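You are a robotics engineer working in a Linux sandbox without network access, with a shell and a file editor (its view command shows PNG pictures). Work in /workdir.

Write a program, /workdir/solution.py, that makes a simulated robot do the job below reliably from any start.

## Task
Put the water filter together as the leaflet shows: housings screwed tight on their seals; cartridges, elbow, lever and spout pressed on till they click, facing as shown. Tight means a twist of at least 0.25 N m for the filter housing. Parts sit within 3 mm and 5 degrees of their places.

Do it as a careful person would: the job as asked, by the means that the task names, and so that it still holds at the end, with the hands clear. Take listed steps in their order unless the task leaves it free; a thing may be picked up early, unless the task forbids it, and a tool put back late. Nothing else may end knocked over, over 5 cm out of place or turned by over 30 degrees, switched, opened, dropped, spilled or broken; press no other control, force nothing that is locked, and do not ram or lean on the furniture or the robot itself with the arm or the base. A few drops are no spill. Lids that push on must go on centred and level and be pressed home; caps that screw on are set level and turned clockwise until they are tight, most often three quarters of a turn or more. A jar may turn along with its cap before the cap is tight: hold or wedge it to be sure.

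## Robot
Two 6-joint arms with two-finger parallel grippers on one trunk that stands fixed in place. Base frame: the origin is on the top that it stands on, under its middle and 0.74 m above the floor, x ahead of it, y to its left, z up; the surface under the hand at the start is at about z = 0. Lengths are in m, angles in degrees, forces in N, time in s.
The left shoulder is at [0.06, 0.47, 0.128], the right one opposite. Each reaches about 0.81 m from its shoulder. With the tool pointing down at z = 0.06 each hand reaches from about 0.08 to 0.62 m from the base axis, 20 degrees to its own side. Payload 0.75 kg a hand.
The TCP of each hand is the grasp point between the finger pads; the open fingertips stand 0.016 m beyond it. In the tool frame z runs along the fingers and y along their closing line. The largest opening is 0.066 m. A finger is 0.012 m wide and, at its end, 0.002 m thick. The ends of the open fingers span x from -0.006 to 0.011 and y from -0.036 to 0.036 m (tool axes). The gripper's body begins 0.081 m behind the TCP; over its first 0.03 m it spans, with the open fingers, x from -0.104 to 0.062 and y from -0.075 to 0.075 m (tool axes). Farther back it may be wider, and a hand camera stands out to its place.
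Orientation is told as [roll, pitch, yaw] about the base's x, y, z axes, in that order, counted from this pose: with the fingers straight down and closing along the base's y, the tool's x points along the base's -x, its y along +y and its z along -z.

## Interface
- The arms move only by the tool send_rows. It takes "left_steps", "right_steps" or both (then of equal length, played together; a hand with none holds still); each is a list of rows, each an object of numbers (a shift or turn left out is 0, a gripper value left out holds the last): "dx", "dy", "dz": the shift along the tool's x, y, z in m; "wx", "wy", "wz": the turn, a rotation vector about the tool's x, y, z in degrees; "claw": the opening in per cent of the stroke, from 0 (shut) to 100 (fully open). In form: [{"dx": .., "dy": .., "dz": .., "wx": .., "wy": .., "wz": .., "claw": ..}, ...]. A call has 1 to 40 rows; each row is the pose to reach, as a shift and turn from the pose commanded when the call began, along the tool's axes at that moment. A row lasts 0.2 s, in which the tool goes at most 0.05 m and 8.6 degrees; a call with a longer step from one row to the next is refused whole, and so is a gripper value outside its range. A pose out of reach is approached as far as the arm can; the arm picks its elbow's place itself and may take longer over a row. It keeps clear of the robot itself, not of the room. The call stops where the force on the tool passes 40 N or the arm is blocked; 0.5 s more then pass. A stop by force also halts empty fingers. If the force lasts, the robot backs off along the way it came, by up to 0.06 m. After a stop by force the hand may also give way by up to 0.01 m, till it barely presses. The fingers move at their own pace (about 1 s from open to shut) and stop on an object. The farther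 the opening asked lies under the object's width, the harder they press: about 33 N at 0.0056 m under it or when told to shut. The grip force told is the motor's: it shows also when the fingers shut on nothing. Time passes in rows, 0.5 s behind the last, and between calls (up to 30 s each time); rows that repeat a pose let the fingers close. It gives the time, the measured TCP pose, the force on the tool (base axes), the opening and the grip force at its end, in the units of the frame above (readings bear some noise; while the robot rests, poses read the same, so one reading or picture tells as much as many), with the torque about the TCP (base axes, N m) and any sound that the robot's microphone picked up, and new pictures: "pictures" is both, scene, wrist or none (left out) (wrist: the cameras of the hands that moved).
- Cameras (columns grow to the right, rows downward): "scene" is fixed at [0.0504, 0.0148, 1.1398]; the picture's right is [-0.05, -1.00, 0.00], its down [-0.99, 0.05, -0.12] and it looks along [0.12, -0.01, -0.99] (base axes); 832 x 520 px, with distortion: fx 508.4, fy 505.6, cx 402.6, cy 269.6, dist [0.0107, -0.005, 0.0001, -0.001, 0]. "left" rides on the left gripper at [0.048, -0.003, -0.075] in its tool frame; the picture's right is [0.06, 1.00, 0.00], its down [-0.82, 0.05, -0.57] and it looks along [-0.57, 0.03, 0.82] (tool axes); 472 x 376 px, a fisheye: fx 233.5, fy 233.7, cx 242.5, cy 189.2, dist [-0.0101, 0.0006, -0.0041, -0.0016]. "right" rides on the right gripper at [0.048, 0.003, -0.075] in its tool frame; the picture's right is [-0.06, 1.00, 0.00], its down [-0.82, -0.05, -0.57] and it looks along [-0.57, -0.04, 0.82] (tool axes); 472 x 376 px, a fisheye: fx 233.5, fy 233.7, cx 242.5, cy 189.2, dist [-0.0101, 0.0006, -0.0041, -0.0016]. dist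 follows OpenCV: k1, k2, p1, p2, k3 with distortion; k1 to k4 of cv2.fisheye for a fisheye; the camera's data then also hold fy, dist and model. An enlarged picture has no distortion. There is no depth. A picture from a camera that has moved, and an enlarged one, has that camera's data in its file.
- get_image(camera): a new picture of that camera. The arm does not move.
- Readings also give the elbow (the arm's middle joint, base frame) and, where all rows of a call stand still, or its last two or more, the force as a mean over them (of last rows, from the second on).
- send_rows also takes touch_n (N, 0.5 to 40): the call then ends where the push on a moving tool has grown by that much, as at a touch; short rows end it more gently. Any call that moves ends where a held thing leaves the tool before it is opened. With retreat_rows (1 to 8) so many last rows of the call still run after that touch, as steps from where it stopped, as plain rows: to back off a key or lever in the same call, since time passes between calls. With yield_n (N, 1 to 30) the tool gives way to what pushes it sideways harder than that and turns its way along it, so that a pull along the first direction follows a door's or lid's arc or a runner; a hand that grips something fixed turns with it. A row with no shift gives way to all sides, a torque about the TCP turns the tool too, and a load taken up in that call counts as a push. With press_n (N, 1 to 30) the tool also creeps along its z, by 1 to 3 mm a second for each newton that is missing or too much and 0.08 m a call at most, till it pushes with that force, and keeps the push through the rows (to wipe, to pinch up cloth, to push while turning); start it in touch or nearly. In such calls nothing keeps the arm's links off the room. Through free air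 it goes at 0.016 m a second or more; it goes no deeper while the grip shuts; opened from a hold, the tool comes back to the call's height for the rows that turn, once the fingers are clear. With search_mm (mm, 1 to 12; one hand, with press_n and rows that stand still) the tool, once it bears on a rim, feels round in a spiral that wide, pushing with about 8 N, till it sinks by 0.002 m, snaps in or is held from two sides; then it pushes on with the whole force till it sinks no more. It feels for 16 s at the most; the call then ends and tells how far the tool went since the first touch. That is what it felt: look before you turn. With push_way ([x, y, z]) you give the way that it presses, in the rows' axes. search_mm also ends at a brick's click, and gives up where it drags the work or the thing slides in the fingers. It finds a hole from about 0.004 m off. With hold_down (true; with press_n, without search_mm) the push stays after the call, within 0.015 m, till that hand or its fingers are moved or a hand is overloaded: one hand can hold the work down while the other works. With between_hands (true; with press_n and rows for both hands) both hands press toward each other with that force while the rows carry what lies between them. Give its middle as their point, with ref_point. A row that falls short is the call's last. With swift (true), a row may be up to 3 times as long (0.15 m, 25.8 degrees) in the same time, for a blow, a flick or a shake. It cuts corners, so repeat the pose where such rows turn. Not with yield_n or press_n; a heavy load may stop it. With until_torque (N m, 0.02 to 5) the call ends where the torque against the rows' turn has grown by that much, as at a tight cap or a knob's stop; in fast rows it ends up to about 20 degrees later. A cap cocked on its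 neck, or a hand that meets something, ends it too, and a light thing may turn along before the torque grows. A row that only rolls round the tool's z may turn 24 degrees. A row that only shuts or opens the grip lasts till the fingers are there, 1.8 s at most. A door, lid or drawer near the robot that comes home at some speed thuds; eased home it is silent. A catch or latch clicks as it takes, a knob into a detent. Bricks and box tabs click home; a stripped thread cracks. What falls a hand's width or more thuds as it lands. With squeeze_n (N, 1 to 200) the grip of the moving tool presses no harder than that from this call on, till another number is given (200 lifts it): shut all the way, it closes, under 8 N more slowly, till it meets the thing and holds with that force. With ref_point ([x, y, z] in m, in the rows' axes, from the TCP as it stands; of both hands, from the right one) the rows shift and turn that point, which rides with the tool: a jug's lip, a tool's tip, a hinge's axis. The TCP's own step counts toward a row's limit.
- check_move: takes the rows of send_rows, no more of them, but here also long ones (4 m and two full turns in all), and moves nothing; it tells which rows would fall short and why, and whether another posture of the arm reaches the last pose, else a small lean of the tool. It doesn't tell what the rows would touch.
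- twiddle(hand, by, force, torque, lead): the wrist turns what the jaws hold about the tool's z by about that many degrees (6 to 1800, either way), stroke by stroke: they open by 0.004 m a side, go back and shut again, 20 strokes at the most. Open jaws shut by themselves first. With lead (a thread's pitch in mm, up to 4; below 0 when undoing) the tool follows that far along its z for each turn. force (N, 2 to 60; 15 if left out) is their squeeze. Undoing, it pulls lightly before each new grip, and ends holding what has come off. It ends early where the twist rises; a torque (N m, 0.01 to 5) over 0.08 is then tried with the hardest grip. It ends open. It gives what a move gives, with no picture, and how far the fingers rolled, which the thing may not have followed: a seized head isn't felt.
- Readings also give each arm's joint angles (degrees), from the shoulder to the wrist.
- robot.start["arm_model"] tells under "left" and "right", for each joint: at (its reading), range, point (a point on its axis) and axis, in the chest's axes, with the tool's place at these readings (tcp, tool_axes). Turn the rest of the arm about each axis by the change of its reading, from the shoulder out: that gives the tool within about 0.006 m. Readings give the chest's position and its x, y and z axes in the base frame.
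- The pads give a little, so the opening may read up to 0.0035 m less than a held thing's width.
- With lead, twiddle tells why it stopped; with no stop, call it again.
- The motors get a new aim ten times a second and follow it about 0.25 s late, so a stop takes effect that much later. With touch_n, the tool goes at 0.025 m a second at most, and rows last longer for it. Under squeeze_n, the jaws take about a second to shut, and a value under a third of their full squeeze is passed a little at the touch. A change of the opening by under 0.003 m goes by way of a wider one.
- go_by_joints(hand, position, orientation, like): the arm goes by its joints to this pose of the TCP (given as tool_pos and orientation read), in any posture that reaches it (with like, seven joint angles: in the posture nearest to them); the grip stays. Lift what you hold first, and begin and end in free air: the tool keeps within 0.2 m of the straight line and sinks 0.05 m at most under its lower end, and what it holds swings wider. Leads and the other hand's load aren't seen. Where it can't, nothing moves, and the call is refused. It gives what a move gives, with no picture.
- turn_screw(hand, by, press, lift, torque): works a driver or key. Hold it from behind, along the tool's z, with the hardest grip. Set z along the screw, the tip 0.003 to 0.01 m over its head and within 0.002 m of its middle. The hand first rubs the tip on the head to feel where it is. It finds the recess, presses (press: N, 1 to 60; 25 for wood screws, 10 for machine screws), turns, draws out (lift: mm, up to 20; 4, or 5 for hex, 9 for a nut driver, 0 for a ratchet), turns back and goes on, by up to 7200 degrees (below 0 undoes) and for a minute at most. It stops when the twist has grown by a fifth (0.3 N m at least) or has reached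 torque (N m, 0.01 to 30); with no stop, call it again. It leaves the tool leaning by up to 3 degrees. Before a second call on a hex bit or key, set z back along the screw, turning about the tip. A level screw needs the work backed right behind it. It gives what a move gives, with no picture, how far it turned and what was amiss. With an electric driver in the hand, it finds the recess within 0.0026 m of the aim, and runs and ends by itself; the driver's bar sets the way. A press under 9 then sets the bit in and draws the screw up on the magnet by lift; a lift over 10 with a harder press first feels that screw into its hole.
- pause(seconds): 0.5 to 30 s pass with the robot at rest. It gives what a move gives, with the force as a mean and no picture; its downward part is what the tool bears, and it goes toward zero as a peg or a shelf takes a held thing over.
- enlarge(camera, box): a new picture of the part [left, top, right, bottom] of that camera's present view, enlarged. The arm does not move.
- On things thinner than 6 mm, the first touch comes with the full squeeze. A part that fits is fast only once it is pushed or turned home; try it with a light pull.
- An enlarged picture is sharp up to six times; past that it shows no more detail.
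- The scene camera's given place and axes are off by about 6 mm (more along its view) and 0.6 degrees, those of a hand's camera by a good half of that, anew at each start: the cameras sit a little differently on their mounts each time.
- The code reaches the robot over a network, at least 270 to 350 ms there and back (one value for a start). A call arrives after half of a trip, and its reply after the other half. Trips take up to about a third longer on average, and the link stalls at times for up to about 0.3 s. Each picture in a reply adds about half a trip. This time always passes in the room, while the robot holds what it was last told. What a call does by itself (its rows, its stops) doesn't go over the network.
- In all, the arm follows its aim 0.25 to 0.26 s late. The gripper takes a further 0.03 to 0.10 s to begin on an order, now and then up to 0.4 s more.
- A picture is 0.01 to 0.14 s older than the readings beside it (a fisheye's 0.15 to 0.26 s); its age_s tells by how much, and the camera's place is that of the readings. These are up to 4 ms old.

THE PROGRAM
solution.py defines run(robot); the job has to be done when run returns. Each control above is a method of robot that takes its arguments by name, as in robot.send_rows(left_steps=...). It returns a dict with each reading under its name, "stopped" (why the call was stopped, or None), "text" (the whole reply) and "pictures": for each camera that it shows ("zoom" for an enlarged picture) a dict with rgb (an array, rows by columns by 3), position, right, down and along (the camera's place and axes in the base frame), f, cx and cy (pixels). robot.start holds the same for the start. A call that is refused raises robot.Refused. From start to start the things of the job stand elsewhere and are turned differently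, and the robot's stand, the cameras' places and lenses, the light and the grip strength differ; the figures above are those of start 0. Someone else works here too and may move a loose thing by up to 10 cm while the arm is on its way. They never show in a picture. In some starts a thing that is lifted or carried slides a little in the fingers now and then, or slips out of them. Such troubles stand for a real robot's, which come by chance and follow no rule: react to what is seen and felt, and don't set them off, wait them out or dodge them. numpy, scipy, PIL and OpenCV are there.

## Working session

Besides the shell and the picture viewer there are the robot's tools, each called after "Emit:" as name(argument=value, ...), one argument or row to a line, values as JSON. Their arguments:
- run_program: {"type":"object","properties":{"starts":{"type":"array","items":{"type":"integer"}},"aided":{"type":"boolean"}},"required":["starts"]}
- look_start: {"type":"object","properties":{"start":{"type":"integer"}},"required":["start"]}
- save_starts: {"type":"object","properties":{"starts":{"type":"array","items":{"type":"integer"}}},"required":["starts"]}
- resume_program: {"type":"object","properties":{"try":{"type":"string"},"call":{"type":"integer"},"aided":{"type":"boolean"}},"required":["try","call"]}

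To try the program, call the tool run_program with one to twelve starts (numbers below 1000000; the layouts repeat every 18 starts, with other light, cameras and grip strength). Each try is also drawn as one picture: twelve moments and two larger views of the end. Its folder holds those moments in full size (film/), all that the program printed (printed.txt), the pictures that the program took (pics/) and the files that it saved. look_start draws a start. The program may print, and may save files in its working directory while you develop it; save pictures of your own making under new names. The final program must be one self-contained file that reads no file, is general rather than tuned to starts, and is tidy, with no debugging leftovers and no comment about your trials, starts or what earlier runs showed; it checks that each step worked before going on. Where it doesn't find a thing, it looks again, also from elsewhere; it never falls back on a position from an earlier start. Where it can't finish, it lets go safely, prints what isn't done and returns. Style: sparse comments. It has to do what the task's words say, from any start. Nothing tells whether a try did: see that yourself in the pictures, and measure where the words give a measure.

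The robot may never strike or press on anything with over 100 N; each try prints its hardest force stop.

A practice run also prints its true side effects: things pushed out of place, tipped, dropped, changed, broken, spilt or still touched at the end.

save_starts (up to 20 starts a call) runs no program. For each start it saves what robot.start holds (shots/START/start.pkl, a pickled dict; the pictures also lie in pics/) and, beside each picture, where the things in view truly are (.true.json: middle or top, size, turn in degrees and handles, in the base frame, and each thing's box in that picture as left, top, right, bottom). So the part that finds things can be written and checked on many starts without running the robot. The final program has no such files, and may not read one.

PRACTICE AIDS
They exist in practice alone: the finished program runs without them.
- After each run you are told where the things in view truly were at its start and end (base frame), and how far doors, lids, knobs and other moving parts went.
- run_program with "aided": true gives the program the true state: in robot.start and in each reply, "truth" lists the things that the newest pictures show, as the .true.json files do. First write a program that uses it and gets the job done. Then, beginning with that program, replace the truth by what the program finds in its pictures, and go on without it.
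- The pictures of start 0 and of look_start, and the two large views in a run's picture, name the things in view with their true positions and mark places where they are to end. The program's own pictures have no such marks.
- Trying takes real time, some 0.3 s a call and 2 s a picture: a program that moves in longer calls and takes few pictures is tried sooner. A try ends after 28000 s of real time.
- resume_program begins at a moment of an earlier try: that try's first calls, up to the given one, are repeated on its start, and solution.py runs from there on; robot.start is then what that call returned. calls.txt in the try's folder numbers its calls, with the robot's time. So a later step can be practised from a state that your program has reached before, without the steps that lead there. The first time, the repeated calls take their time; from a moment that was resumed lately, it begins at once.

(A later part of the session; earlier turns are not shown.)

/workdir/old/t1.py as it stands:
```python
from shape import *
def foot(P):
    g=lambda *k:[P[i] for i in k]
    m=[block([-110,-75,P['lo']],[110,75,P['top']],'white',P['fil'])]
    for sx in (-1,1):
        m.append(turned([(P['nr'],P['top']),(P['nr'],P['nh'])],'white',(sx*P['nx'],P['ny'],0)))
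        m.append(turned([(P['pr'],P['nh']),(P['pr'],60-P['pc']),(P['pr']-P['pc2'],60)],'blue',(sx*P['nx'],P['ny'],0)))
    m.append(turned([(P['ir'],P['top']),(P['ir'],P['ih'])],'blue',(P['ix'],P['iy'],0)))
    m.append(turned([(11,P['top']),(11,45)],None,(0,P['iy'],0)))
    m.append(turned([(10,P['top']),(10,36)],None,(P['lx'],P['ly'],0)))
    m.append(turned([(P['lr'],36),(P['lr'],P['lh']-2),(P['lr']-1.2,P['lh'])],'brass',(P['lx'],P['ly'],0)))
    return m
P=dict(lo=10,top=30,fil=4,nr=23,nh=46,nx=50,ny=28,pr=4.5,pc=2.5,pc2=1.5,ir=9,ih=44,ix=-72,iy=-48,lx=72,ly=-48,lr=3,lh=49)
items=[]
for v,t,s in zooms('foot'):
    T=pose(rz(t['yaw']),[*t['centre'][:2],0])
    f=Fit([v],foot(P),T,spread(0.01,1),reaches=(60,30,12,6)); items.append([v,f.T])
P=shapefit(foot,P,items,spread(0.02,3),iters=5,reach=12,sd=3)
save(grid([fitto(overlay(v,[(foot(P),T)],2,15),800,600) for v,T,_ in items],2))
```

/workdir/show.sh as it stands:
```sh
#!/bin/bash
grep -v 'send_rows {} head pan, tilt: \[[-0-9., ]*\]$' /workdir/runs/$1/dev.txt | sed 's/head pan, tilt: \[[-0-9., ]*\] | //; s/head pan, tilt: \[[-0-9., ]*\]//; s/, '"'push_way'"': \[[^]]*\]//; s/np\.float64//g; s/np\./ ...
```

```bash
cd /workdir && cat src/job.py src/exp.py src/exp4.py src/devlib.py
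```

```text
# ---- The job

class Step:
    """A part's seat in the base's frame (mm), and how far above it the part first meets the base."""

    def __init__(self, name, kind, seat, entry):
        self.name, self.kind, self.seat, self.entry = name, kind, pose(p=np.array(seat) / 1000), entry / 1000
        self.thing = None


STEPS = (('first seal', 'seal', (-50, 30, 32), 16), ('second seal', 'seal', (50, 30, 32), 16),
         ('elbow', 'elbow', (-72, -47, 34), 14), ('lever', 'lever', (72, -47, 40.5), 9.5),
         ('sediment cartridge', 'sediment', (-50, 30, 49), 11), ('carbon cartridge', 'carbon', (50, 30, 49), 11),
         ('first housing', 'housing', (-50, 30, 38), 111), ('second housing', 'housing', (50, 30, 38), 111),
         ('spout', 'spout', (0, -47, 34), 14))


class Job:
    def __init__(self, world):
        self.world = world

    def sight(self, arm, thing, scatter=0.0006):
        world = self.world
        near = world.zoom(world.look(arm.side), thing.corners, 25)
        fit = thing.refine([near], world.scenery(thing), spread(scatter, 0.3))
        note('  sight', thing.kind, round(fit.score, 2), fit.count, pg(fit.miss), truth_of(thing)); snap('sight', near, world, thing)  #dev
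        return fit

    def grasp(self, move):
        """Closes a hand on a part, after two looks on the way in."""
        world, thing, grasps = self.world, move.thing, GRASPS[move.thing.kind]
        arm, planned = world.arms[move.side], tool_at(move.side, move.pick[0])
        world.park(world.other(arm))
        arm.claw(STROKE)
        arm.travel(move.pick[3])
        thing.seat = None
        for distance in (0.03, 0):
            thing.doubt = spread([0.006, 0.006, 0.0015], [1.5, 1.5, 6])
            if not self.sight(arm, thing).good:
                raise Trouble('the %s is not where it was' % thing.kind)
            T = min(thing.T @ grasps.G[move.k], key=lambda T: np.linalg.norm(T - planned))
            arm.slide(backed(T, distance), 0.3)
            arm.trim(backed(T, distance), within=0.0012)
            if distance:
                arm.claw(grasps.opening[move.k])
        point = apply(thing.T, grasps.point[move.k])
        before = arm.T
        arm.claw(0)
        note('  width', mm(arm.reading.width), pg(gap(before, T, point)), pg(gap(arm.T, T, point)))  #dev
        if abs(arm.reading.width + 0.001 - grasps.width[move.k]) > 0.004:
            raise Trouble('the fingers missed the %s' % thing.kind)
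        arm.held, arm.grip, arm.pinch = thing, inv(arm.T) @ thing.T, grasps.point[move.k]
        arm.grip[1, 3] -= apply(arm.grip, arm.pinch)[1]
        return arm

    def measure(self, arm, socket, shift=0.003, turn=4):
        """Finds the held part in the hand with both hands' cameras; tells where they see the base."""
        world, thing = self.world, arm.held
        world.scenery()
        own = world.look(arm.side)
        near = world.zoom(own, np.vstack([thing.corners, socket]), 8)
        world.calibration.loosen_base(0.001, 0.3)
        fit = world.sight_base([own, near])
        base = own.T @ fit.in_camera if fit.good else world.calibration.base()
        foot, = world.all('base')
        others = world.scenery(foot)
        far = world.zoom(world.look(world.other(arm).side), np.vstack([thing.corners, foot.corners]), 5)
        anchor = Fit([far], foot.model, base, spread(0.003, 0.5), others)
        far.T = base @ inv(anchor.T) @ far.T
        others, old = world.scenery(thing), thing.T
        thing.doubt = spread([shift, 0.001, shift], [turn / 3, turn, turn / 2], arm.T[:3, :3], thing.middle - apply(thing.T, arm.pinch))
        fits = [thing.refine([far], others, spread(0.0005, 0.3))] if anchor.score > 0.6 else []
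        mid = thing.T  #dev
        fits.append(thing.refine([near], others, spread(0.0005, 0.3)))
        note('  measure base %.2f/%d anchor %.2f/%d %s' % (fit.score, fit.count, anchor.score, anchor.count, pg(anchor.miss)), ['%.2f/%d' % (f.score, f.count) for f in fits], 'far', pg(gap(mid, old, old[:3, 3])), 'own', pg(gap(thing.T, mid, old[:3, 3])), truth_of(thing))  #dev
        snap('far', far, world, thing, foot); snap('own', near, world, thing, foot)  #dev
        arm.grip = inv(arm.T) @ thing.T
        return base

    def watch(self, arm, points):
        """Takes the other hand's camera to a side view of the work."""
        world, across, middle = self.world, arm.T[:3, 1], np.mean(points, 0)
        points = np.vstack([points, points, apply(world.calibration.base(), BASE_MARKS)])
        points = points[np.argsort(np.linalg.norm(points - middle, axis=1))]
        world.vantage(world.other(arm), points, (0.24, 0.4), (30, 75), [arm.held],
                      lambda q, eyes: 1 - np.abs(unit(eyes - middle) @ across))

    def place(self, arm, T, speed=0.3, within=0.0009):
        arm.slide(T @ inv(arm.grip), speed)
        return arm.trim(T @ inv(arm.grip), T[:3, 3], within)

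    def off(self, arm, seat):
        return gap(arm.T @ arm.grip, seat, seat[:3, 3])

    def insert(self, arm, step, seat, entry, depth):
        """Leads the held part's lower end a little way in; tells its seat as the cameras saw it."""
        world, thing = self.world, arm.held
        socket = apply(world.calibration.base() @ seat, rz(np.arange(0, 360, 90)) @ [thing.model.half[0] + 0.003, 0, entry])
        offsets = [0 * X, 0 * X] + list(rz(np.arange(0, 720, 72)) @ X * np.repeat([[0.0015], [0.003]], 5, 0))
        hovering = False
        for offset in offsets:
            for _ in range(3):
                goal = self.measure(arm, socket, *((0.002, 2) if hovering else (0.003, 4))) @ seat
                if thing.kind in ROUND:
                    goal = goal @ pose(rz(heading((inv(goal) @ thing.T)[:, 0])))
                aim = pose(p=offset) @ goal
                close = hovering and np.linalg.norm(self.off(arm, aim)[:2]) < 0.004
                left, hovering = self.place(arm, raised(aim, entry + 0.005), 0.2), True
                if close:
                    break
            note('  hover', mm(left), pg(self.off(arm, goal)))  #dev
            arm.slide(raised(aim, entry - depth) @ inv(arm.grip), 0.12)
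            note('  lowered', pg(self.off(arm, goal)), force_of(arm), world.sounds)  #dev
            if self.off(arm, goal)[2] < entry - depth / 2:
                return goal
            arm.slide(raised(aim, entry + 0.006) @ inv(arm.grip), 0.2)
        raise Trouble('the %s does not go in' % step.name)

    def press(self, arm, goal):
        """Presses straight down, harder and harder, till the part clicks."""
        world, aim = self.world, raised(goal, -0.001)
        for force in (0.1, 4, 8, 12, 16, 20, 24):
            if 'snap' in world.sounds:
                break
            arm.run([posture_near(arm.side, aim @ inv(arm.grip), arm.q)], 0.12, force)
            off = gap(arm.T @ arm.grip, goal, apply(goal, arm.pinch))
            note('  press', force, pg(self.off(arm, goal)), force_of(arm), world.sounds)  #dev
            aim = nudged(aim, -0.6 * off * [1, 1, 0, 1, 1, 1], apply(goal, arm.pinch))
            if off[2] < -0.005:
                break
        arm.run([arm.q], 0.2)
        return 'snap' in world.sounds

    def release(self, arm, seated=True):
        world, thing = self.world, arm.held
        world.scenery()
        arm.held = None
        if seated:
            thing.seat = inv(world.calibration.base()) @ thing.T
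        arm.claw(arm.reading.width + 0.022)
        arm.slide(backed(arm.T, STAND_OFF), 0.4)

    def check(self, arm, thing, step):
        """How far a part on the base is from its seat."""
        world = self.world
        own = world.look(arm.side)
        world.scenery()
        near = world.zoom(own, thing.corners, 20)
        fit = world.sight_base([own, near])
        base = own.T @ fit.in_camera if fit.good else world.calibration.base()
        others = world.scenery(thing)
        thing.doubt = spread([0.0015, 0.0015, 0.003], [3, 3, 4])
        fit = thing.refine([near], others, spread(0.0003, 0.2))
        thing.seat = inv(base) @ thing.T
        off = gap(thing.seat, step.seat, step.seat[:3, 3])
        note('  check', step.name, '%.2f/%d' % (fit.score, fit.count), mm(off[:3]), 'tilt %.1f yaw %.1f' % (angle_between(thing.seat[:3, 2], Z), heading(thing.seat[:, 0])), true_seat(thing)); snap('check', near, world, thing)  #dev
        return off

    def turn(self, arm, goal, angle, push, **options):
        path = [arm.q]
        for a in np.linspace(0, angle, int(abs(angle) / 4) + 2)[1:]:
            path.append(posture_near(arm.side, goal @ pose(rz(a)) @ inv(arm.grip), path[-1]))
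        if np.isnan(path).any():
            raise Trouble('the turn is out of reach')
        return arm.follow(np.array(path[1:]), 0.5, push, **options)

    def bring(self, step):
        """Takes a part, by way of the table if need be, and holds it over its seat."""
        world = self.world
        while True:
            moves, base = [], world.calibration.base()
            for thing in world.all(step.kind):
                if thing.seat is None:
                    yaws = (0,) if step.kind in ROUND else range(-180, 180, 30)
                    goals = [Stop(world, thing, raised(base @ step.seat @ pose(rz(a)), 0.005 * (step.kind == 'seal')), step.entry + 0.02,
                                  (1.5 + abs(a) / 180) * (a != 0)) for a in yaws]
                    moves.append(first_move(world, thing, goals))
                    moves[-1].direct = moves[-1].end in goals
            move = min(moves, key=lambda move: move.cost + 9 * (not move.direct))
            note('PLAN', step.name, move.side, move.direct, round(move.cost, 2), 'k', move.k, 'lean %.0f %.0f' % tuple(angle_between(tool_at(move.side, q[0])[:3, 2], -Z) for q in (move.pick, move.place)), 'yaw %.0f' % heading((inv(base) @ move.end.T)[:, 0]))  #dev
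            arm = self.grasp(move)
            arm.slide(raised(arm.T, 0.04), 0.4)
            arm.travel(move.place[1])
            if move.direct:
                return arm, step.seat @ pose(rz(heading((inv(base) @ move.end.T)[:, 0])))
            thing, goal = arm.held, move.end.T
            if thing.kind in ROUND:
                goal = goal @ pose(rz(heading((inv(goal) @ arm.T @ arm.grip)[:, 0])))
            self.place(arm, raised(goal, 0.012))
            arm.slide(raised(goal, -0.001) @ inv(arm.grip), 0.12)
            self.release(arm, False)


def seeds(world, R):
    for t in R.seen:
        kind = KIND[t['name']]; T = true_pose(t)
        same = [th for th in world.things if th.kind == kind and (kind not in ('seal', 'housing') or np.linalg.norm(th.middle - t['centre']) < 0.05)]
        if not same:
            world.things.append(Thing(kind, T))
            if kind == 'base': world.calibration.put_base(T); world.calibration.P[30:, 30:] = np.diag([0.01, 0.01, 0.02]) ** 2
            if kind == 'leaflet': world.enclose(0.72, T[1, 3] + 0.665)

def nearest_truth(thing):
    ts = [t for t in REC.seen if KIND[t['name']] == thing.kind]
    return min(ts, key=lambda t: np.linalg.norm(thing.middle - t['centre'])) if ts else None
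def truth_of(thing):
    t = nearest_truth(thing)
    return 'not seen' if not t else 'est-true %s yaw %.1f/%.0f tilt %.1f/%d' % (mm(thing.middle - t['centre']), heading(thing.T[:, 0]), t['yaw'], angle_between(thing.T[:3, 2], Z), t['tilt'])
def true_seat(thing):
    t = nearest_truth(thing); b = [t for t in REC.seen if KIND[t['name']] == 'base']
    if not t or not b: return 'not seen'
    return 'TRUE mid %s yaw %.0f tilt %d' % (mm(apply(inv(true_pose(b[0])), t['centre'])), (t['yaw'] - b[0]['yaw'] + 180) % 360 - 180, t['tilt'])
def force_of(arm): return 'F %s T %s' % (np.round(REC.forces[arm.side + '_wrist_force']).astype(int).tolist(), REC.forces[arm.side + '_wrist_torque'])
def note(*a): REC.say(*a)
def snap(tag, view, world, *things):
    cv2.imwrite('o%04d_%s.jpg' % (REC.n, tag), overlay(view, [(t.model, t.T) for t in things], others=[(t.model, t.T) for t in world.things if t not in things])[..., ::-1])

def aided_setup(world, R):
    R.seen = R.start['truth']; seeds(world, R)
    for arm in world.arms.values(): world.park(arm)
    world.look(None); seeds(world, R)
    for arm in world.arms.values():
        world.calibrate(arm); world.park(arm)
    world.look(None); seeds(world, R)
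    note('base', truth_of(world.all('base')[0]))
    for t in R.seen:
        if KIND[t['name']] == 'elbow' and 0:
            thing, = world.all('elbow'); arm = min(world.arms.values(), key=lambda a: np.linalg.norm(SHOULDER[a.side] - thing.middle))
            world.vantage(arm, thing.corners[::20], (0.18, 0.26), (0, 40), [thing]); v = world.zoom(world.look(arm.side), thing.corners, 25)
            thing.T = max((Fit([v], thing.model, true_pose(t, f), spread([0.005, 0.005, 0.002], 3), world.scenery(thing)) for f in (0, 1)), key=lambda f: f.score).T
            break

def run(robot):
    global REC
    REC = R = Recorder(robot); world = World(R)
    try:
        experiment(world, R)
    except Exception:
        import traceback; R.say(traceback.format_exc()); print(traceback.format_exc()[-500:])
    print('cpu', time.process_time(), 'calls', R.n)

def experiment(world, R):
    aided_setup(world, R); job = Job(world)
    for step in [Step(*s) for s in [STEPS[i] for i in (3, 8, 0, 4, 6, 1, 5, 7)]]:
        try:
            arm, seat = job.bring(step); thing = arm.held; world.sounds.clear()
            job.watch(arm, apply(world.calibration.base() @ seat, [[0, 0, step.entry + h] for h in (0, 0.01, 0.03, 0.05)]))
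            goal = job.insert(arm, step, seat, step.entry, 0.007 if step.kind != 'housing' else 0.014)
            if step.kind == 'seal':
                arm.slide(raised(goal, 0.002) @ inv(arm.grip), 0.12); note('  down', pg(job.off(arm, goal)), force_of(arm))
            elif step.kind == 'housing':
                job.place(arm, raised(goal, 0.03), within=0.002)
                goal = job.insert(arm, step, seat, 0.012, 0.007) if 0 else goal
                socket = apply(goal, [[0, 0, 0]])
                goal = job.measure(arm, socket, 0.002, 2) @ seat; goal = goal @ pose(rz(heading((inv(goal) @ thing.T)[:, 0])))
                job.place(arm, raised(goal, 0.017))
                for h in (0.01, 0.006, 0.002):
                    arm.slide(raised(goal, h) @ inv(arm.grip), 0.12); note('  down', h, pg(job.off(arm, goal)), force_of(arm), world.sounds)
                arm.run([arm.q]); job.release(arm); job.check(arm, thing, step); total = 0
                for n in range(14):
                    stroke = Stroke(world, thing, thing.T, -120); note('STROKE', stroke.side, stroke.k, stroke.angle, round(stroke.cost, 1))
                    arm = job.grasp(stroke); goal = world.calibration.base() @ step.seat
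                    goal = raised(goal, job.off(arm, goal)[2] - 0.002) @ pose(rz(heading((inv(goal) @ arm.T @ arm.grip)[:, 0])))
                    arm.slide(goal @ inv(arm.grip), 0.2, 3); tq = []
                    for a in np.arange(0, stroke.angle, -30):
                        r = job.turn(arm, goal @ pose(rz(a)), max(-30, stroke.angle - a), 3); tq.append(r[arm.side + '_wrist_torque'][2]); total += 30
                        note('  turn', total, pg(job.off(arm, goal @ pose(rz(a - 30)))), force_of(arm), world.sounds)
                        if sum(t > 0.45 for t in tq) > 1: break
                    arm.run([arm.q]); job.release(arm); job.check(arm, thing, step)
                    if sum(t > 0.45 for t in tq) > 1: break
                continue
            else:
                yaw = heading(seat[:, 0])
                if abs(yaw) > 1:
                    job.release(arm); job.check(arm, thing, step)
                    while True:
                        yaw = heading(thing.seat[:, 0]); stroke = Stroke(world, thing, thing.T, -yaw); note('STROKE', stroke.side, stroke.k, stroke.angle, round(stroke.cost, 1))
                        arm = job.grasp(stroke); goal = world.calibration.base() @ step.seat
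                        at = raised(goal, job.off(arm, goal)[2]) @ pose(rz(heading((inv(goal) @ arm.T @ arm.grip)[:, 0])))
                        last = abs(stroke.angle + yaw) < 1
                        job.turn(arm, at, -heading((inv(goal) @ at)[:, 0]) if last else stroke.angle, 0); note('  turned', pg(job.off(arm, goal)), force_of(arm), world.sounds)
                        if last: break
                        job.release(arm); job.check(arm, thing, step)
                job.press(arm, goal)
                if step.kind in ('lever', 'spout'):
                    at = raised(arm.T @ arm.grip, -0.001)
                    for a, b in ((0, 6), (6, -6)):
                        job.turn(arm, at @ pose(rz(a)), b, 4); world.look(arm.side); note('  swivel', pg(job.off(arm, goal)), force_of(arm), world.sounds, true_seat(thing))
            if arm.loaded: arm.run([arm.q])
            job.release(arm); job.check(arm, thing, step)
        except Trouble as e:
            note('TROUBLE', e); print(step.name, e)
            for arm in world.arms.values():
                if arm.held: return
import pickle, time, os, sys
KIND = {'water filter foot': 'base', 'filter seal': 'seal', 'inlet elbow': 'elbow', 'flow lever': 'lever', 'sediment cartridge': 'sediment', 'carbon cartridge': 'carbon', 'filter housing': 'housing', 'filter spout': 'spout', 'grey cartridge tray': 'seal tray', 'grey housing tray': 'spout tray', 'filter leaflet': 'leaflet'}
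def overlay(view, items, scale=1, crop=None, col=(0, 255, 0), others=()):
    im = cv2.resize(view.rgb, None, fx=scale, fy=scale, interpolation=cv2.INTER_CUBIC)
    allp = [np.zeros((0, 2))]
    for k, (model, T) in enumerate(items):
        p, uv, n, a, b = contour(view, model, T, [it for j, it in enumerate(items) if j != k] + view.blockers + list(others), 4)
        allp.append(uv)
        for u in uv:
            cv2.circle(im, tuple(np.round(((u + 0.5) * scale - 0.5) * 8).astype(int)), 5, col, -1, cv2.LINE_AA, 3)
    if crop is not None:
        uv = np.vstack(allp)
        if len(uv):
            lo = np.maximum(0, (uv.min(0) - crop) * scale).astype(int); hi = ((uv.max(0) + crop) * scale).astype(int)
            im = im[lo[1]:hi[1], lo[0]:hi[0]]
    return im
def true_pose(t, flip=0):
    kind = KIND[t['name']]; c = np.array(t['centre'])
    if kind in ('base', 'seal tray', 'spout tray', 'leaflet'): return pose(rz(t['yaw'] + (0 if kind == 'base' else 0)), [c[0], c[1], 0])
    R = rz(t['yaw'])
    if t['tilt'] > 30: R = R @ rx(-t['tilt'] if flip else t['tilt'])
    return pose(R, c - R @ MODELS[kind].middle)
def mm(v): return np.round(np.asarray(v) * 1000, 1).tolist()
def dg(v): return np.round(np.degrees(v), 1).tolist()
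def pg(g): return '%s %s' % (mm(g[:3]), dg(g[3:]))
class Recorder:
    def __init__(self, robot):
        self.robot, self.start, self.Refused, self.n, self.truth = robot, robot.start, robot.Refused, 0, {}
        self.f = open('log.pkl', 'wb'); self.log = open('dev.txt', 'w'); self.keep('start', {}, robot.start)
    def say(self, *a):
        print('[%d %.0fs]' % (self.n - 1, self.t), *a, file=self.log, flush=True)
    def keep(self, name, args, r):
        d = {k: v for k, v in r.items() if k not in ('pictures', 'arm_model')}; d['pics'] = {}
        self.t = r.get('t', getattr(self, 't', 0))
        for c, p in (r.get('pictures') or {}).items():
            n = 'p%04d_%s.png' % (self.n, c); cv2.imwrite(n, p['rgb'][..., ::-1], [cv2.IMWRITE_PNG_COMPRESSION, 1])
            d['pics'][c] = dict({k: v for k, v in p.items() if k != 'rgb'}, file=n)
        if r.get('pictures') and r.get('truth'): self.seen = r['truth']
        d.update(call=name, args=args, cpu=time.process_time()); pickle.dump(d, self.f); self.f.flush(); self.n += 1; self.last = r
        if 'left_wrist_force' in r: self.forces = r
        if name in ('send_rows', 'twiddle', 'go_by_joints'):
            extra = [l for l in r['text'].split('\n') if not l.startswith(('t:', 'left_', 'right_', 'chest', 'left joints', 'right joints', 'truth', 'picture', 'head pan', 'stops so far')) and l.strip()]
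            if extra: self.say(name, {k: v for k, v in args.items() if 'steps' not in k}, ' | '.join(extra)[:420])
    def __getattr__(self, name):
        def call(**args):
            r = getattr(self.robot, name)(**args); self.keep(name, args, r); return r
        return call
```

```bash
cd /workdir && cat dev.py sub.py mont.py t1.py src/fake.py; ls runs; ls runs/014_start7 | head -80
```

```text
import json, pickle, glob, sys, os, time
ALL = 'kin cam solid parts fit calib arm grasp world plan find job'
for f in os.environ.get('MODS', ALL).split():
    if os.path.exists(f'/workdir/src/{f}.py'): exec(compile(open(f'/workdir/src/{f}.py').read(), f'/workdir/src/{f}.py', 'exec'))
exec(open('/workdir/src/devlib.py').read())
def shot(i): return pickle.load(open(f'/workdir/shots/{i}/start.pkl', 'rb'))
def truth(i):
    th = {}
    for c in ['scene', 'left', 'right']:
        for t in json.load(open(f'/workdir/shots/{i}/pics/000_{c}.true.json'))['things']:
            th[(t['name'], tuple(t['centre']))] = t
    return list(th.values())
def load_log(d):
    out = []
    with open(f'/workdir/runs/{d}/log.pkl', 'rb') as f:
        while True:
            try: out.append(pickle.load(f))
            except Exception: return out
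def load_pic(d, p):
    return dict(p, rgb=cv2.imread(f'/workdir/runs/{d}/' + p['file'])[..., ::-1].copy())
def grid(ims, n, size=None):
    if size: ims = [fitto(i, *size) for i in ims]
    H = max(i.shape[0] for i in ims); W = max(i.shape[1] for i in ims)
    ims = [np.pad(i, ((0, H - i.shape[0]), (0, W - i.shape[1]), (0, 0))) for i in ims]
    while len(ims) % n: ims.append(np.zeros_like(ims[0]))
    return np.vstack([np.hstack(ims[k:k + n]) for k in range(0, len(ims), n)])
def save(im, n='a'): cv2.imwrite(f'/workdir/tmp/{n}.png', np.ascontiguousarray(im[..., ::-1]))
np.set_printoptions(precision=4, suppress=True, linewidth=170)
def fitto(im, w, h):
    s = min(w / im.shape[1], h / im.shape[0])
    return cv2.resize(im, None, fx=s, fy=s, interpolation=cv2.INTER_AREA if s < 1 else cv2.INTER_CUBIC)
def sub(f,a,b,n=1):
    f=f if '/' in f else f'/workdir/src/{f}.py'
    s=open(f).read(); assert s.count(a)>=1,(f,a); assert n is None or s.count(a)==n,(f,a,s.count(a)); open(f,'w').write(s.replace(a,b))
import sys,cv2,numpy as np
n=int(sys.argv[1]); s=int(sys.argv[2]); ims=[cv2.imread(f) for f in sys.argv[3:]]
ims=[cv2.resize(i,None,fx=s/max(i.shape[:2]),fy=s/max(i.shape[:2]),interpolation=cv2.INTER_AREA) if max(i.shape[:2])!=s else i for i in ims]
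H=max(i.shape[0] for i in ims); W=max(i.shape[1] for i in ims)
ims=[np.pad(i,((0,H-i.shape[0]),(0,W-i.shape[1]),(0,0))) for i in ims]
while len(ims)%n: ims.append(0*ims[0])
cv2.imwrite('/workdir/tmp/a.png',np.vstack([np.hstack(ims[k:k+n]) for k in range(0,len(ims),n)]))
import os; os.environ['MODS']='kin cam solid parts fit calib arm grasp world plan job exp fake'
from dev import *
import dev
os.chdir('tmp')
for i in (map(int,sys.argv[1:]) if sys.argv[1:] else range(18)):
    t0=time.process_time()
    R=dev.REC=Recorder(FakeRobot(i)); w=World(R); R.seen=R.start['truth']; seeds(w,R)
    if not w.all('leaflet'): w.enclose(0.72,0.77)
    try:
        for a in w.arms.values(): w.park(a)
    except Exception as e: print(i,'park',e)
    out=[]; base=w.calibration.base()
    for step in [Step(*s) for s in STEPS]:
        ts=[t for t in w.all(step.kind) if t.seat is None]
        if not ts: out.append('missing'); continue
        txt=step.kind[:3]+':'
        try:
          for hop in range(4):
            moves=[]
            for thing in ts:
                yaws = (0,) if step.kind in ROUND else range(-180, 180, 30)
                goals = [Stop(w, thing, raised(base @ step.seat @ pose(rz(a)), 0.005 * (step.kind == 'seal')), step.entry + 0.02,(1.5 + abs(a) / 180) * (a != 0)) for a in yaws]
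                m=first_move(w,thing,goals); m.direct=m.end in goals; moves.append(m)
            m=min(moves,key=lambda m:m.cost+9*(not m.direct))
            txt+='%s%.1f/%d,%d'%(m.side[0],m.cost,*[round(angle_between(tool_at(m.side,q[0])[:3,2],-Z)) for q in (m.pick,m.place)])
            m.thing.T=m.end.T
            if m.direct: break
            txt+='>'
          yaw=heading((inv(base)@m.end.T)[:,0]); th=m.thing
          while abs(yaw)>1:
              s=Stroke(w,th,base@step.seat@pose(rz(yaw)),-yaw); yaw+=s.angle; txt+='(%s%d)'%(s.side[0],round(s.angle))
          if step.kind=='housing':
              s=Stroke(w,th,base@step.seat,-180); txt+='(%s%d k%d)'%(s.side[0],s.angle,s.k)
          th.seat=step.seat
        except Trouble as e: txt+='--'; ts[0].seat=step.seat
        out.append(txt)
    print(i,' '.join(out),'cpu %.1f'%(time.process_time()-t0),flush=True)
class FakeRobot:
    """kinematic stand-in: no pictures"""
    class Refused(Exception): pass
    def __init__(self, i):
        self.start = shot(i); self.start['truth'] = truth(i)
        self.q = {s: Reading(s, self.start).q for s in SHOULDER}; self.w = {s: 0.066 for s in SHOULDER}; self.t = 0; self.rows = 0
    def reply(self):
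        r = dict(stopped=None, text='', t=self.t)
        for s in SHOULDER:
            T = tool_at(s, self.q[s]); r[s + '_tool_pos'] = T[:3, 3]; r[s + '_orientation'] = Rotation.from_matrix(T[:3, :3] @ DOWN).as_euler('xyz', degrees=True)
            r[s + '_joint angles'] = np.insert(np.degrees(self.q[s]) * ([-1, 1, 1, -1, 1, -1] if s == 'left' else 1), 2, 0); r[s + '_gripper_width'] = self.w[s]; r[s + '_grasp_force'] = 0
        return r
    def send_rows(self, **a):
        for s in SHOULDER:
            rows = a.get(s + '_steps')
            if not rows: continue
            assert 0 < len(rows) <= 40, len(rows)
            T0 = last = tool_at(s, self.q[s]); self.t += 0.85 + 0.2 * len(rows)
            for r in rows:
                T = T0 @ pose(rot(np.radians([r.get(k, 0) for k in ('wx', 'wy', 'wz')])), [r.get(k, 0) for k in ('dx', 'dy', 'dz')])
                g = gap(T, last, last[:3, 3]); assert np.linalg.norm(g[:3]) < 0.05 and np.linalg.norm(g[3:]) < 0.15, g
                q = posture_near(s, T, self.q[s]); last = T
                if not np.isnan(q).any(): self.q[s] = q
                if 'claw' in r: self.w[s] = r['claw'] * 0.00066
        return self.reply()
002_start13
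004_start13
004_start14
004_start9
005_start12
005_start17
005_start9
006_start12
006_start17
006_start9
007_start13
007_start14
007_start9
008_start14
008_start17
009_start12
009_start17
009_start5
010_start12
010_start17
010_start5
011_start5
012_start5
013_start14
013_start17
013_start4
014_start14
014_start17
014_start7
calls.txt
dev.txt
film
film.png
log.pkl
o0029_sight.jpg
o0035_sight.jpg
o0048_far.jpg
o0048_own.jpg
o0055_far.jpg
o0055_own.jpg
o0075_check.jpg
o0080_sight.jpg
o0085_sight.jpg
o0089_sight.jpg
o0098_far.jpg
o0098_own.jpg
o0107_far.jpg
o0107_own.jpg
o0118_check.jpg
o0123_sight.jpg
o0127_sight.jpg
o0136_far.jpg
o0136_own.jpg
o0143_far.jpg
o0143_own.jpg
o0154_far.jpg
o0154_own.jpg
o0165_check.jpg
o0170_sight.jpg
o0175_sight.jpg
o0185_far.jpg
o0185_own.jpg
o0191_far.jpg
o0191_own.jpg
o0198_far.jpg
o0198_own.jpg
o0211_check.jpg
o0216_sight.jpg
o0222_sight.jpg
o0236_check.jpg
o0240_sight.jpg
o0244_sight.jpg
o0256_check.jpg
o0260_sight.jpg
o0264_sight.jpg
o0276_check.jpg
o0280_sight.jpg
o0284_sight.jpg
o0296_check.jpg
o0300_sight.jpg
o0304_sight.jpg
o0316_check.jpg
o0320_sight.jpg
o0324_sight.jpg
o0336_check.jpg
o0340_sight.jpg
o0344_sight.jpg
o0356_check.jpg
o0360_sight.jpg
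o0364_sight.jpg
o0379_check.jpg
o0383_sight.jpg
o0387_sight.jpg
o0399_check.jpg
o0403_sight.jpg
o0407_sight.jpg
o0417_check.jpg
o0422_sight.jpg
o0426_sight.jpg
o0435_far.jpg
o0435_own.jpg
o0440_far.jpg
o0440_own.jpg
o0447_check.jpg
o0453_sight.jpg
o0460_sight.jpg
o0472_far.jpg
o0472_own.jpg
o0481_far.jpg
```

```bash
cd /workdir && for r in 014_start7 014_start14 014_start17; do echo "=== $r"; ./show.sh $r | grep -v '  turn ' | awk '/PLAN/{n++} n<=2' | cut -c1-260; done
```

```text
=== 014_start7
[5 14s] cal left 0.98 260 True [-0.5,0.1,0.0,3.0,-0.9,0.7]
[7 19s] cal left 0.97 286 False [-0.9,-0.0,0.0,3.1,-1.1,-0.1]
[9 28s] cal left 0.97 272 True [-0.8,-0.2,0.0,3.3,-0.8,-0.2]
[11 33s] cal left 0.97 327 False [-1.0,0.0,-0.3,3.4,-0.7,-0.7]
[15 48s] cal right 0.98 247 True [-0.7,0.2,-0.0,2.8,-0.8,0.4]
[17 54s] cal right 0.98 283 False [-0.5,-0.1,0.1,2.7,-0.9,0.8]
[20 65s] cal right 0.99 287 True [-0.6,-0.2,0.0,2.7,-0.5,0.8]
[22 71s] cal right 0.97 290 False [-0.5,-0.4,0.2,2.6,-0.5,0.9]
[24 76s] base est-true [-1.4,1.5,5.3] yaw 113.6/114 tilt 0.0/0
[24 76s] PLAN lever right True 0.07 k 54 lean 0 0 yaw -0
[28 83s]   sight lever 0.81 222 [-1.1,5.2,-2.7] [6.0,1.9,-0.6] est-true [-1.1,5.2,-2.3] yaw 128.5/129 tilt 6.0/0
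[34 91s]   sight lever 0.66 222 [-0.0,2.0,-2.4] [5.9,0.6,-0.6] est-true [-1.1,7.2,-4.4] yaw 128.4/129 tilt 11.6/0
[40 102s]   width 20.5 [2.5,-0.1,3.9] [0.2,-0.8,0.2] [8.0,-3.5,2.8] [-0.0,-1.4,0.5]
[47 113s]   measure base 0.91/218 anchor 0.79/372 [0.9,2.3,0.2] [-0.6,0.6,0.0] ['0.88/74','0.67/141'] far [-2.8,-5.9,9.8] [-7.9,6.9,4.0] own [0.2,2.0,-0.2] [1.6,-0.7,2.6] est-true [-1.7,0.7,0.6] yaw 119.7/120 tilt 9.7/11
[54 121s]   measure base 0.98/186 anchor 0.85/317 [0.4,3.6,0.4] [-0.2,0.4,0.1] ['0.85/75','0.75/141'] far [0.4,-1.3,1.3] [-0.4,0.3,0.1] own [0.1,1.0,-0.7] [0.0,-0.1,0.3] est-true [-1.9,0.9,1.0] yaw 113.8/114 tilt 0.3/1
[58 130s]   hover 0.8 [0.7,0.3,14.1] [-0.4,-0.1,-0.0]
[59 132s]   lowered [-0.5,-0.7,4.0] [-0.2,0.0,-0.3] F [1,2,3] T [-0.35,0.03,-0.02] []
[60 134s]   press 0.1 [0.2,-0.7,1.1] [-0.3,0.1,0.0] F [1,-2,6] T [-0.37,0.04,-0.07] []
[61 136s]   press 4 [0.2,-0.7,0.6] [0.2,-0.0,-0.4] F [6,11,2] T [-0.36,0.21,-0.04] []
[62 139s] send_rows {} heard: pop
[62 139s]   press 8 [0.2,-0.6,0.6] [-0.1,-0.0,0.1] F [-2,-13,10] T [0.35,-0.01,0.04] ['pop']
[63 140s]   press 12 [0.1,-0.6,0.6] [-0.2,0.0,0.1] F [-3,-19,15] T [0.3,0.21,0.13] ['pop']
[64 143s] send_rows {} heard: snap
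[64 143s]   press 16 [-0.1,-0.6,0.6] [0.0,0.1,-0.1] F [4,2,27] T [-0.23,0.81,0.06] ['pop','snap']
[65 145s] send_rows {} heard: pop
[67 147s]   swivel [-0.1,-0.7,0.9] [0.2,0.1,5.4] F [6,14,2] T [-0.3,0.07,-0.05] ['pop','snap','pop'] TRUE mid [73.5,-61.2,52.0] yaw 6 tilt 1
[69 149s]   swivel [-0.2,-1.1,0.9] [-0.1,0.1,-0.6] F [-1,-14,5] T [0.35,0.03,0.08] ['pop','snap','pop'] TRUE mid [72.6,-60.8,52.0] yaw 1 tilt 1
[74 155s]   check lever 0.72/218 [1.3,-0.2,-1.9] tilt 2.9 yaw 1.0 TRUE mid [72.2,-61.7,52.0] yaw 0 tilt 0
[74 155s] PLAN spout right True 0.57 k 124 lean 15 15 yaw -0
[79 169s]   sight spout 0.88 201 [-0.7,2.4,-9.0] [0.1,0.7,0.1] est-true [0.0,0.0,0.0] yaw -90.0/-90 tilt 0.0/2
[79 169s] TROUBLE the spout is not where it was
=== 014_start14
[5 12s] cal left 0.93 267 True [-0.4,0.2,0.1,4.7,0.1,-0.9]
[7 17s] cal left 0.93 252 False [-0.6,-0.0,0.1,5.0,0.1,-1.5]
[9 23s] cal left 0.98 312 True [-0.8,0.4,-0.0,4.4,-0.3,-1.4]
[11 29s] cal left 0.98 300 False [-0.9,0.3,0.1,4.4,-0.3,-1.5]
[14 39s] cal right 0.98 245 True [-0.3,0.2,-0.1,2.1,-0.9,1.6]
[16 44s] cal right 0.99 295 False [-0.5,0.2,-0.1,2.2,-0.8,1.3]
[18 53s] cal right 0.98 278 True [-0.7,0.3,-0.3,2.3,-0.5,1.0]
[20 58s] cal right 0.99 268 False [-0.8,0.4,-0.4,2.4,-0.3,0.8]
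[22 67s] base est-true [1.7,3.2,5.3] yaw -74.7/-75 tilt 0.0/0
[22 67s] PLAN lever right True 0.37 k 44 lean 0 0 yaw -0
[26 73s]   sight lever 0.81 217 [1.7,4.8,-1.6] [-0.2,-0.9,0.2] est-true [1.7,4.8,-1.4] yaw -1.8/-2 tilt 0.9/0
[30 78s]   sight lever 0.78 214 [0.8,-0.1,-0.5] [-0.3,-2.3,0.1] est-true [2.4,4.6,-1.8] yaw -1.7/-2 tilt 3.2/0
[32 83s]   width 20.8 [-0.4,0.7,-0.1] [-0.0,-0.2,-0.3] [-0.5,0.3,-0.9] [-0.1,-0.2,-0.3]
[39 94s]   measure base 0.95/313 anchor 0.83/442 [0.5,0.5,0.3] [-0.4,0.2,-0.0] ['0.66/45','0.62/192'] far [-1.9,-0.6,0.8] [2.2,-5.0,5.3] own [1.5,-0.9,-0.0] [-2.8,-0.8,-2.6] est-true [1.2,1.2,-2.7] yaw -71.5/-74 tilt 5.9/3
[48 105s]   measure base 0.97/274 anchor 0.88/433 [0.2,1.0,0.8] [-0.5,0.3,-0.0] ['0.59/36','0.71/179'] far [0.0,-0.0,0.0] [0.0,0.0,0.0] own [1.4,-0.4,-0.5] [-0.9,-1.8,-0.6] est-true [2.3,1.8,-4.3] yaw -75.1/-77 tilt 1.9/7
[49 109s]   hover 0.8 [0.3,-0.1,15.7] [0.2,-0.3,0.2]
[50 112s]   lowered [2.0,-0.3,5.5] [0.0,-0.5,0.1] F [1,1,8] T [-0.33,0.18,0.01] []
[51 114s]   press 0.1 [1.9,-0.8,-0.1] [-0.2,-0.5,0.1] F [4,0,6] T [-0.32,0.17,0.05] []
[52 115s]   press 4 [1.2,-0.9,-1.4] [-0.1,-0.3,0.1] F [2,-2,8] T [-0.17,-0.04,0.03] []
[53 117s] send_rows {} heard: snap
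[53 117s]   press 8 [0.6,-0.4,-2.3] [-0.1,-0.2,0.1] F [2,-2,11] T [-0.38,0.08,0.07] ['snap']
[56 120s]   swivel [0.3,-0.4,-2.7] [-0.2,-0.2,5.2] F [-4,-11,6] T [0.24,-0.06,-0.36] ['snap'] TRUE mid [71.8,-60.6,52.0] yaw -1 tilt 0
[58 123s]   swivel [0.1,-0.5,-2.8] [0.1,-0.5,0.9] F [4,14,2] T [-0.32,0.05,0.22] ['snap'] TRUE mid [71.8,-60.6,52.0] yaw -1 tilt 0
[63 129s]   check lever 0.88/221 [-0.5,1.1,-1.1] tilt 2.9 yaw -1.6 TRUE mid [71.8,-60.6,52.0] yaw -1 tilt 0
[63 129s] PLAN spout right True 0.63 k 98 lean 30 30 yaw -0
[68 141s]   sight spout 0.6 325 [-3.5,11.2,-9.4] [5.7,0.5,-1.9] est-true [0.0,0.0,0.0] yaw -88.0/-88 tilt 0.0/2
[68 141s] TROUBLE the spout is not where it was
=== 014_start17
[5 12s] cal left 0.91 253 True [0.2,-0.1,-0.1,-1.7,1.2,-0.8]
[7 18s] cal left 0.93 249 False [0.2,-0.1,-0.1,-1.9,1.3,-0.7]
[9 23s] cal left 0.99 279 True [0.5,-0.3,0.2,-2.1,1.7,0.0]
[11 29s] cal left 0.96 273 False [0.5,-0.3,0.1,-2.1,1.8,0.1]
[14 38s] cal right 0.99 250 True [1.5,0.7,0.1,-3.8,-1.1,1.4]
[16 43s] cal right 1.0 233 False [1.4,0.9,-0.0,-3.9,-1.1,1.1]
[18 51s] cal right 0.99 272 True [1.2,1.0,-0.3,-3.9,-0.6,1.2]
[20 55s] cal right 0.99 310 False [1.1,0.7,0.1,-3.6,-0.7,0.9]
[22 63s] base est-true [-1.6,-2.9,5.3] yaw -63.2/-64 tilt 0.0/0
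[22 63s] PLAN lever right True 0.17 k 49 lean 0 0 yaw 0
[26 69s]   sight lever 0.88 224 [0.9,-0.5,-4.7] [7.1,-9.5,1.9] est-true [0.0,0.0,0.0] yaw -180.0/-180 tilt 0.0/0
[26 69s] TROUBLE the lever is not where it was
[26 69s] PLAN spout right True 0.34 k 151 lean 0 0 yaw 0
[30 76s]   sight spout 0.79 225 [1.7,0.8,-12.5] [2.9,-0.1,3.1] est-true [0.0,0.0,0.0] yaw -105.0/-105 tilt 0.0/2
[30 76s] TROUBLE the spout is not where it was
```

```bash
cd /workdir && python mont.py 3 520 runs/014_start7/o0029_sight.jpg runs/014_start7/o0035_sight.jpg runs/014_start17/o0027_sight.jpg runs/014_start7/o0080_sight.jpg runs/014_start14/o0069_sight.jpg runs/014_start17/o0031_sight.jpg
```

```text
(no output)
```

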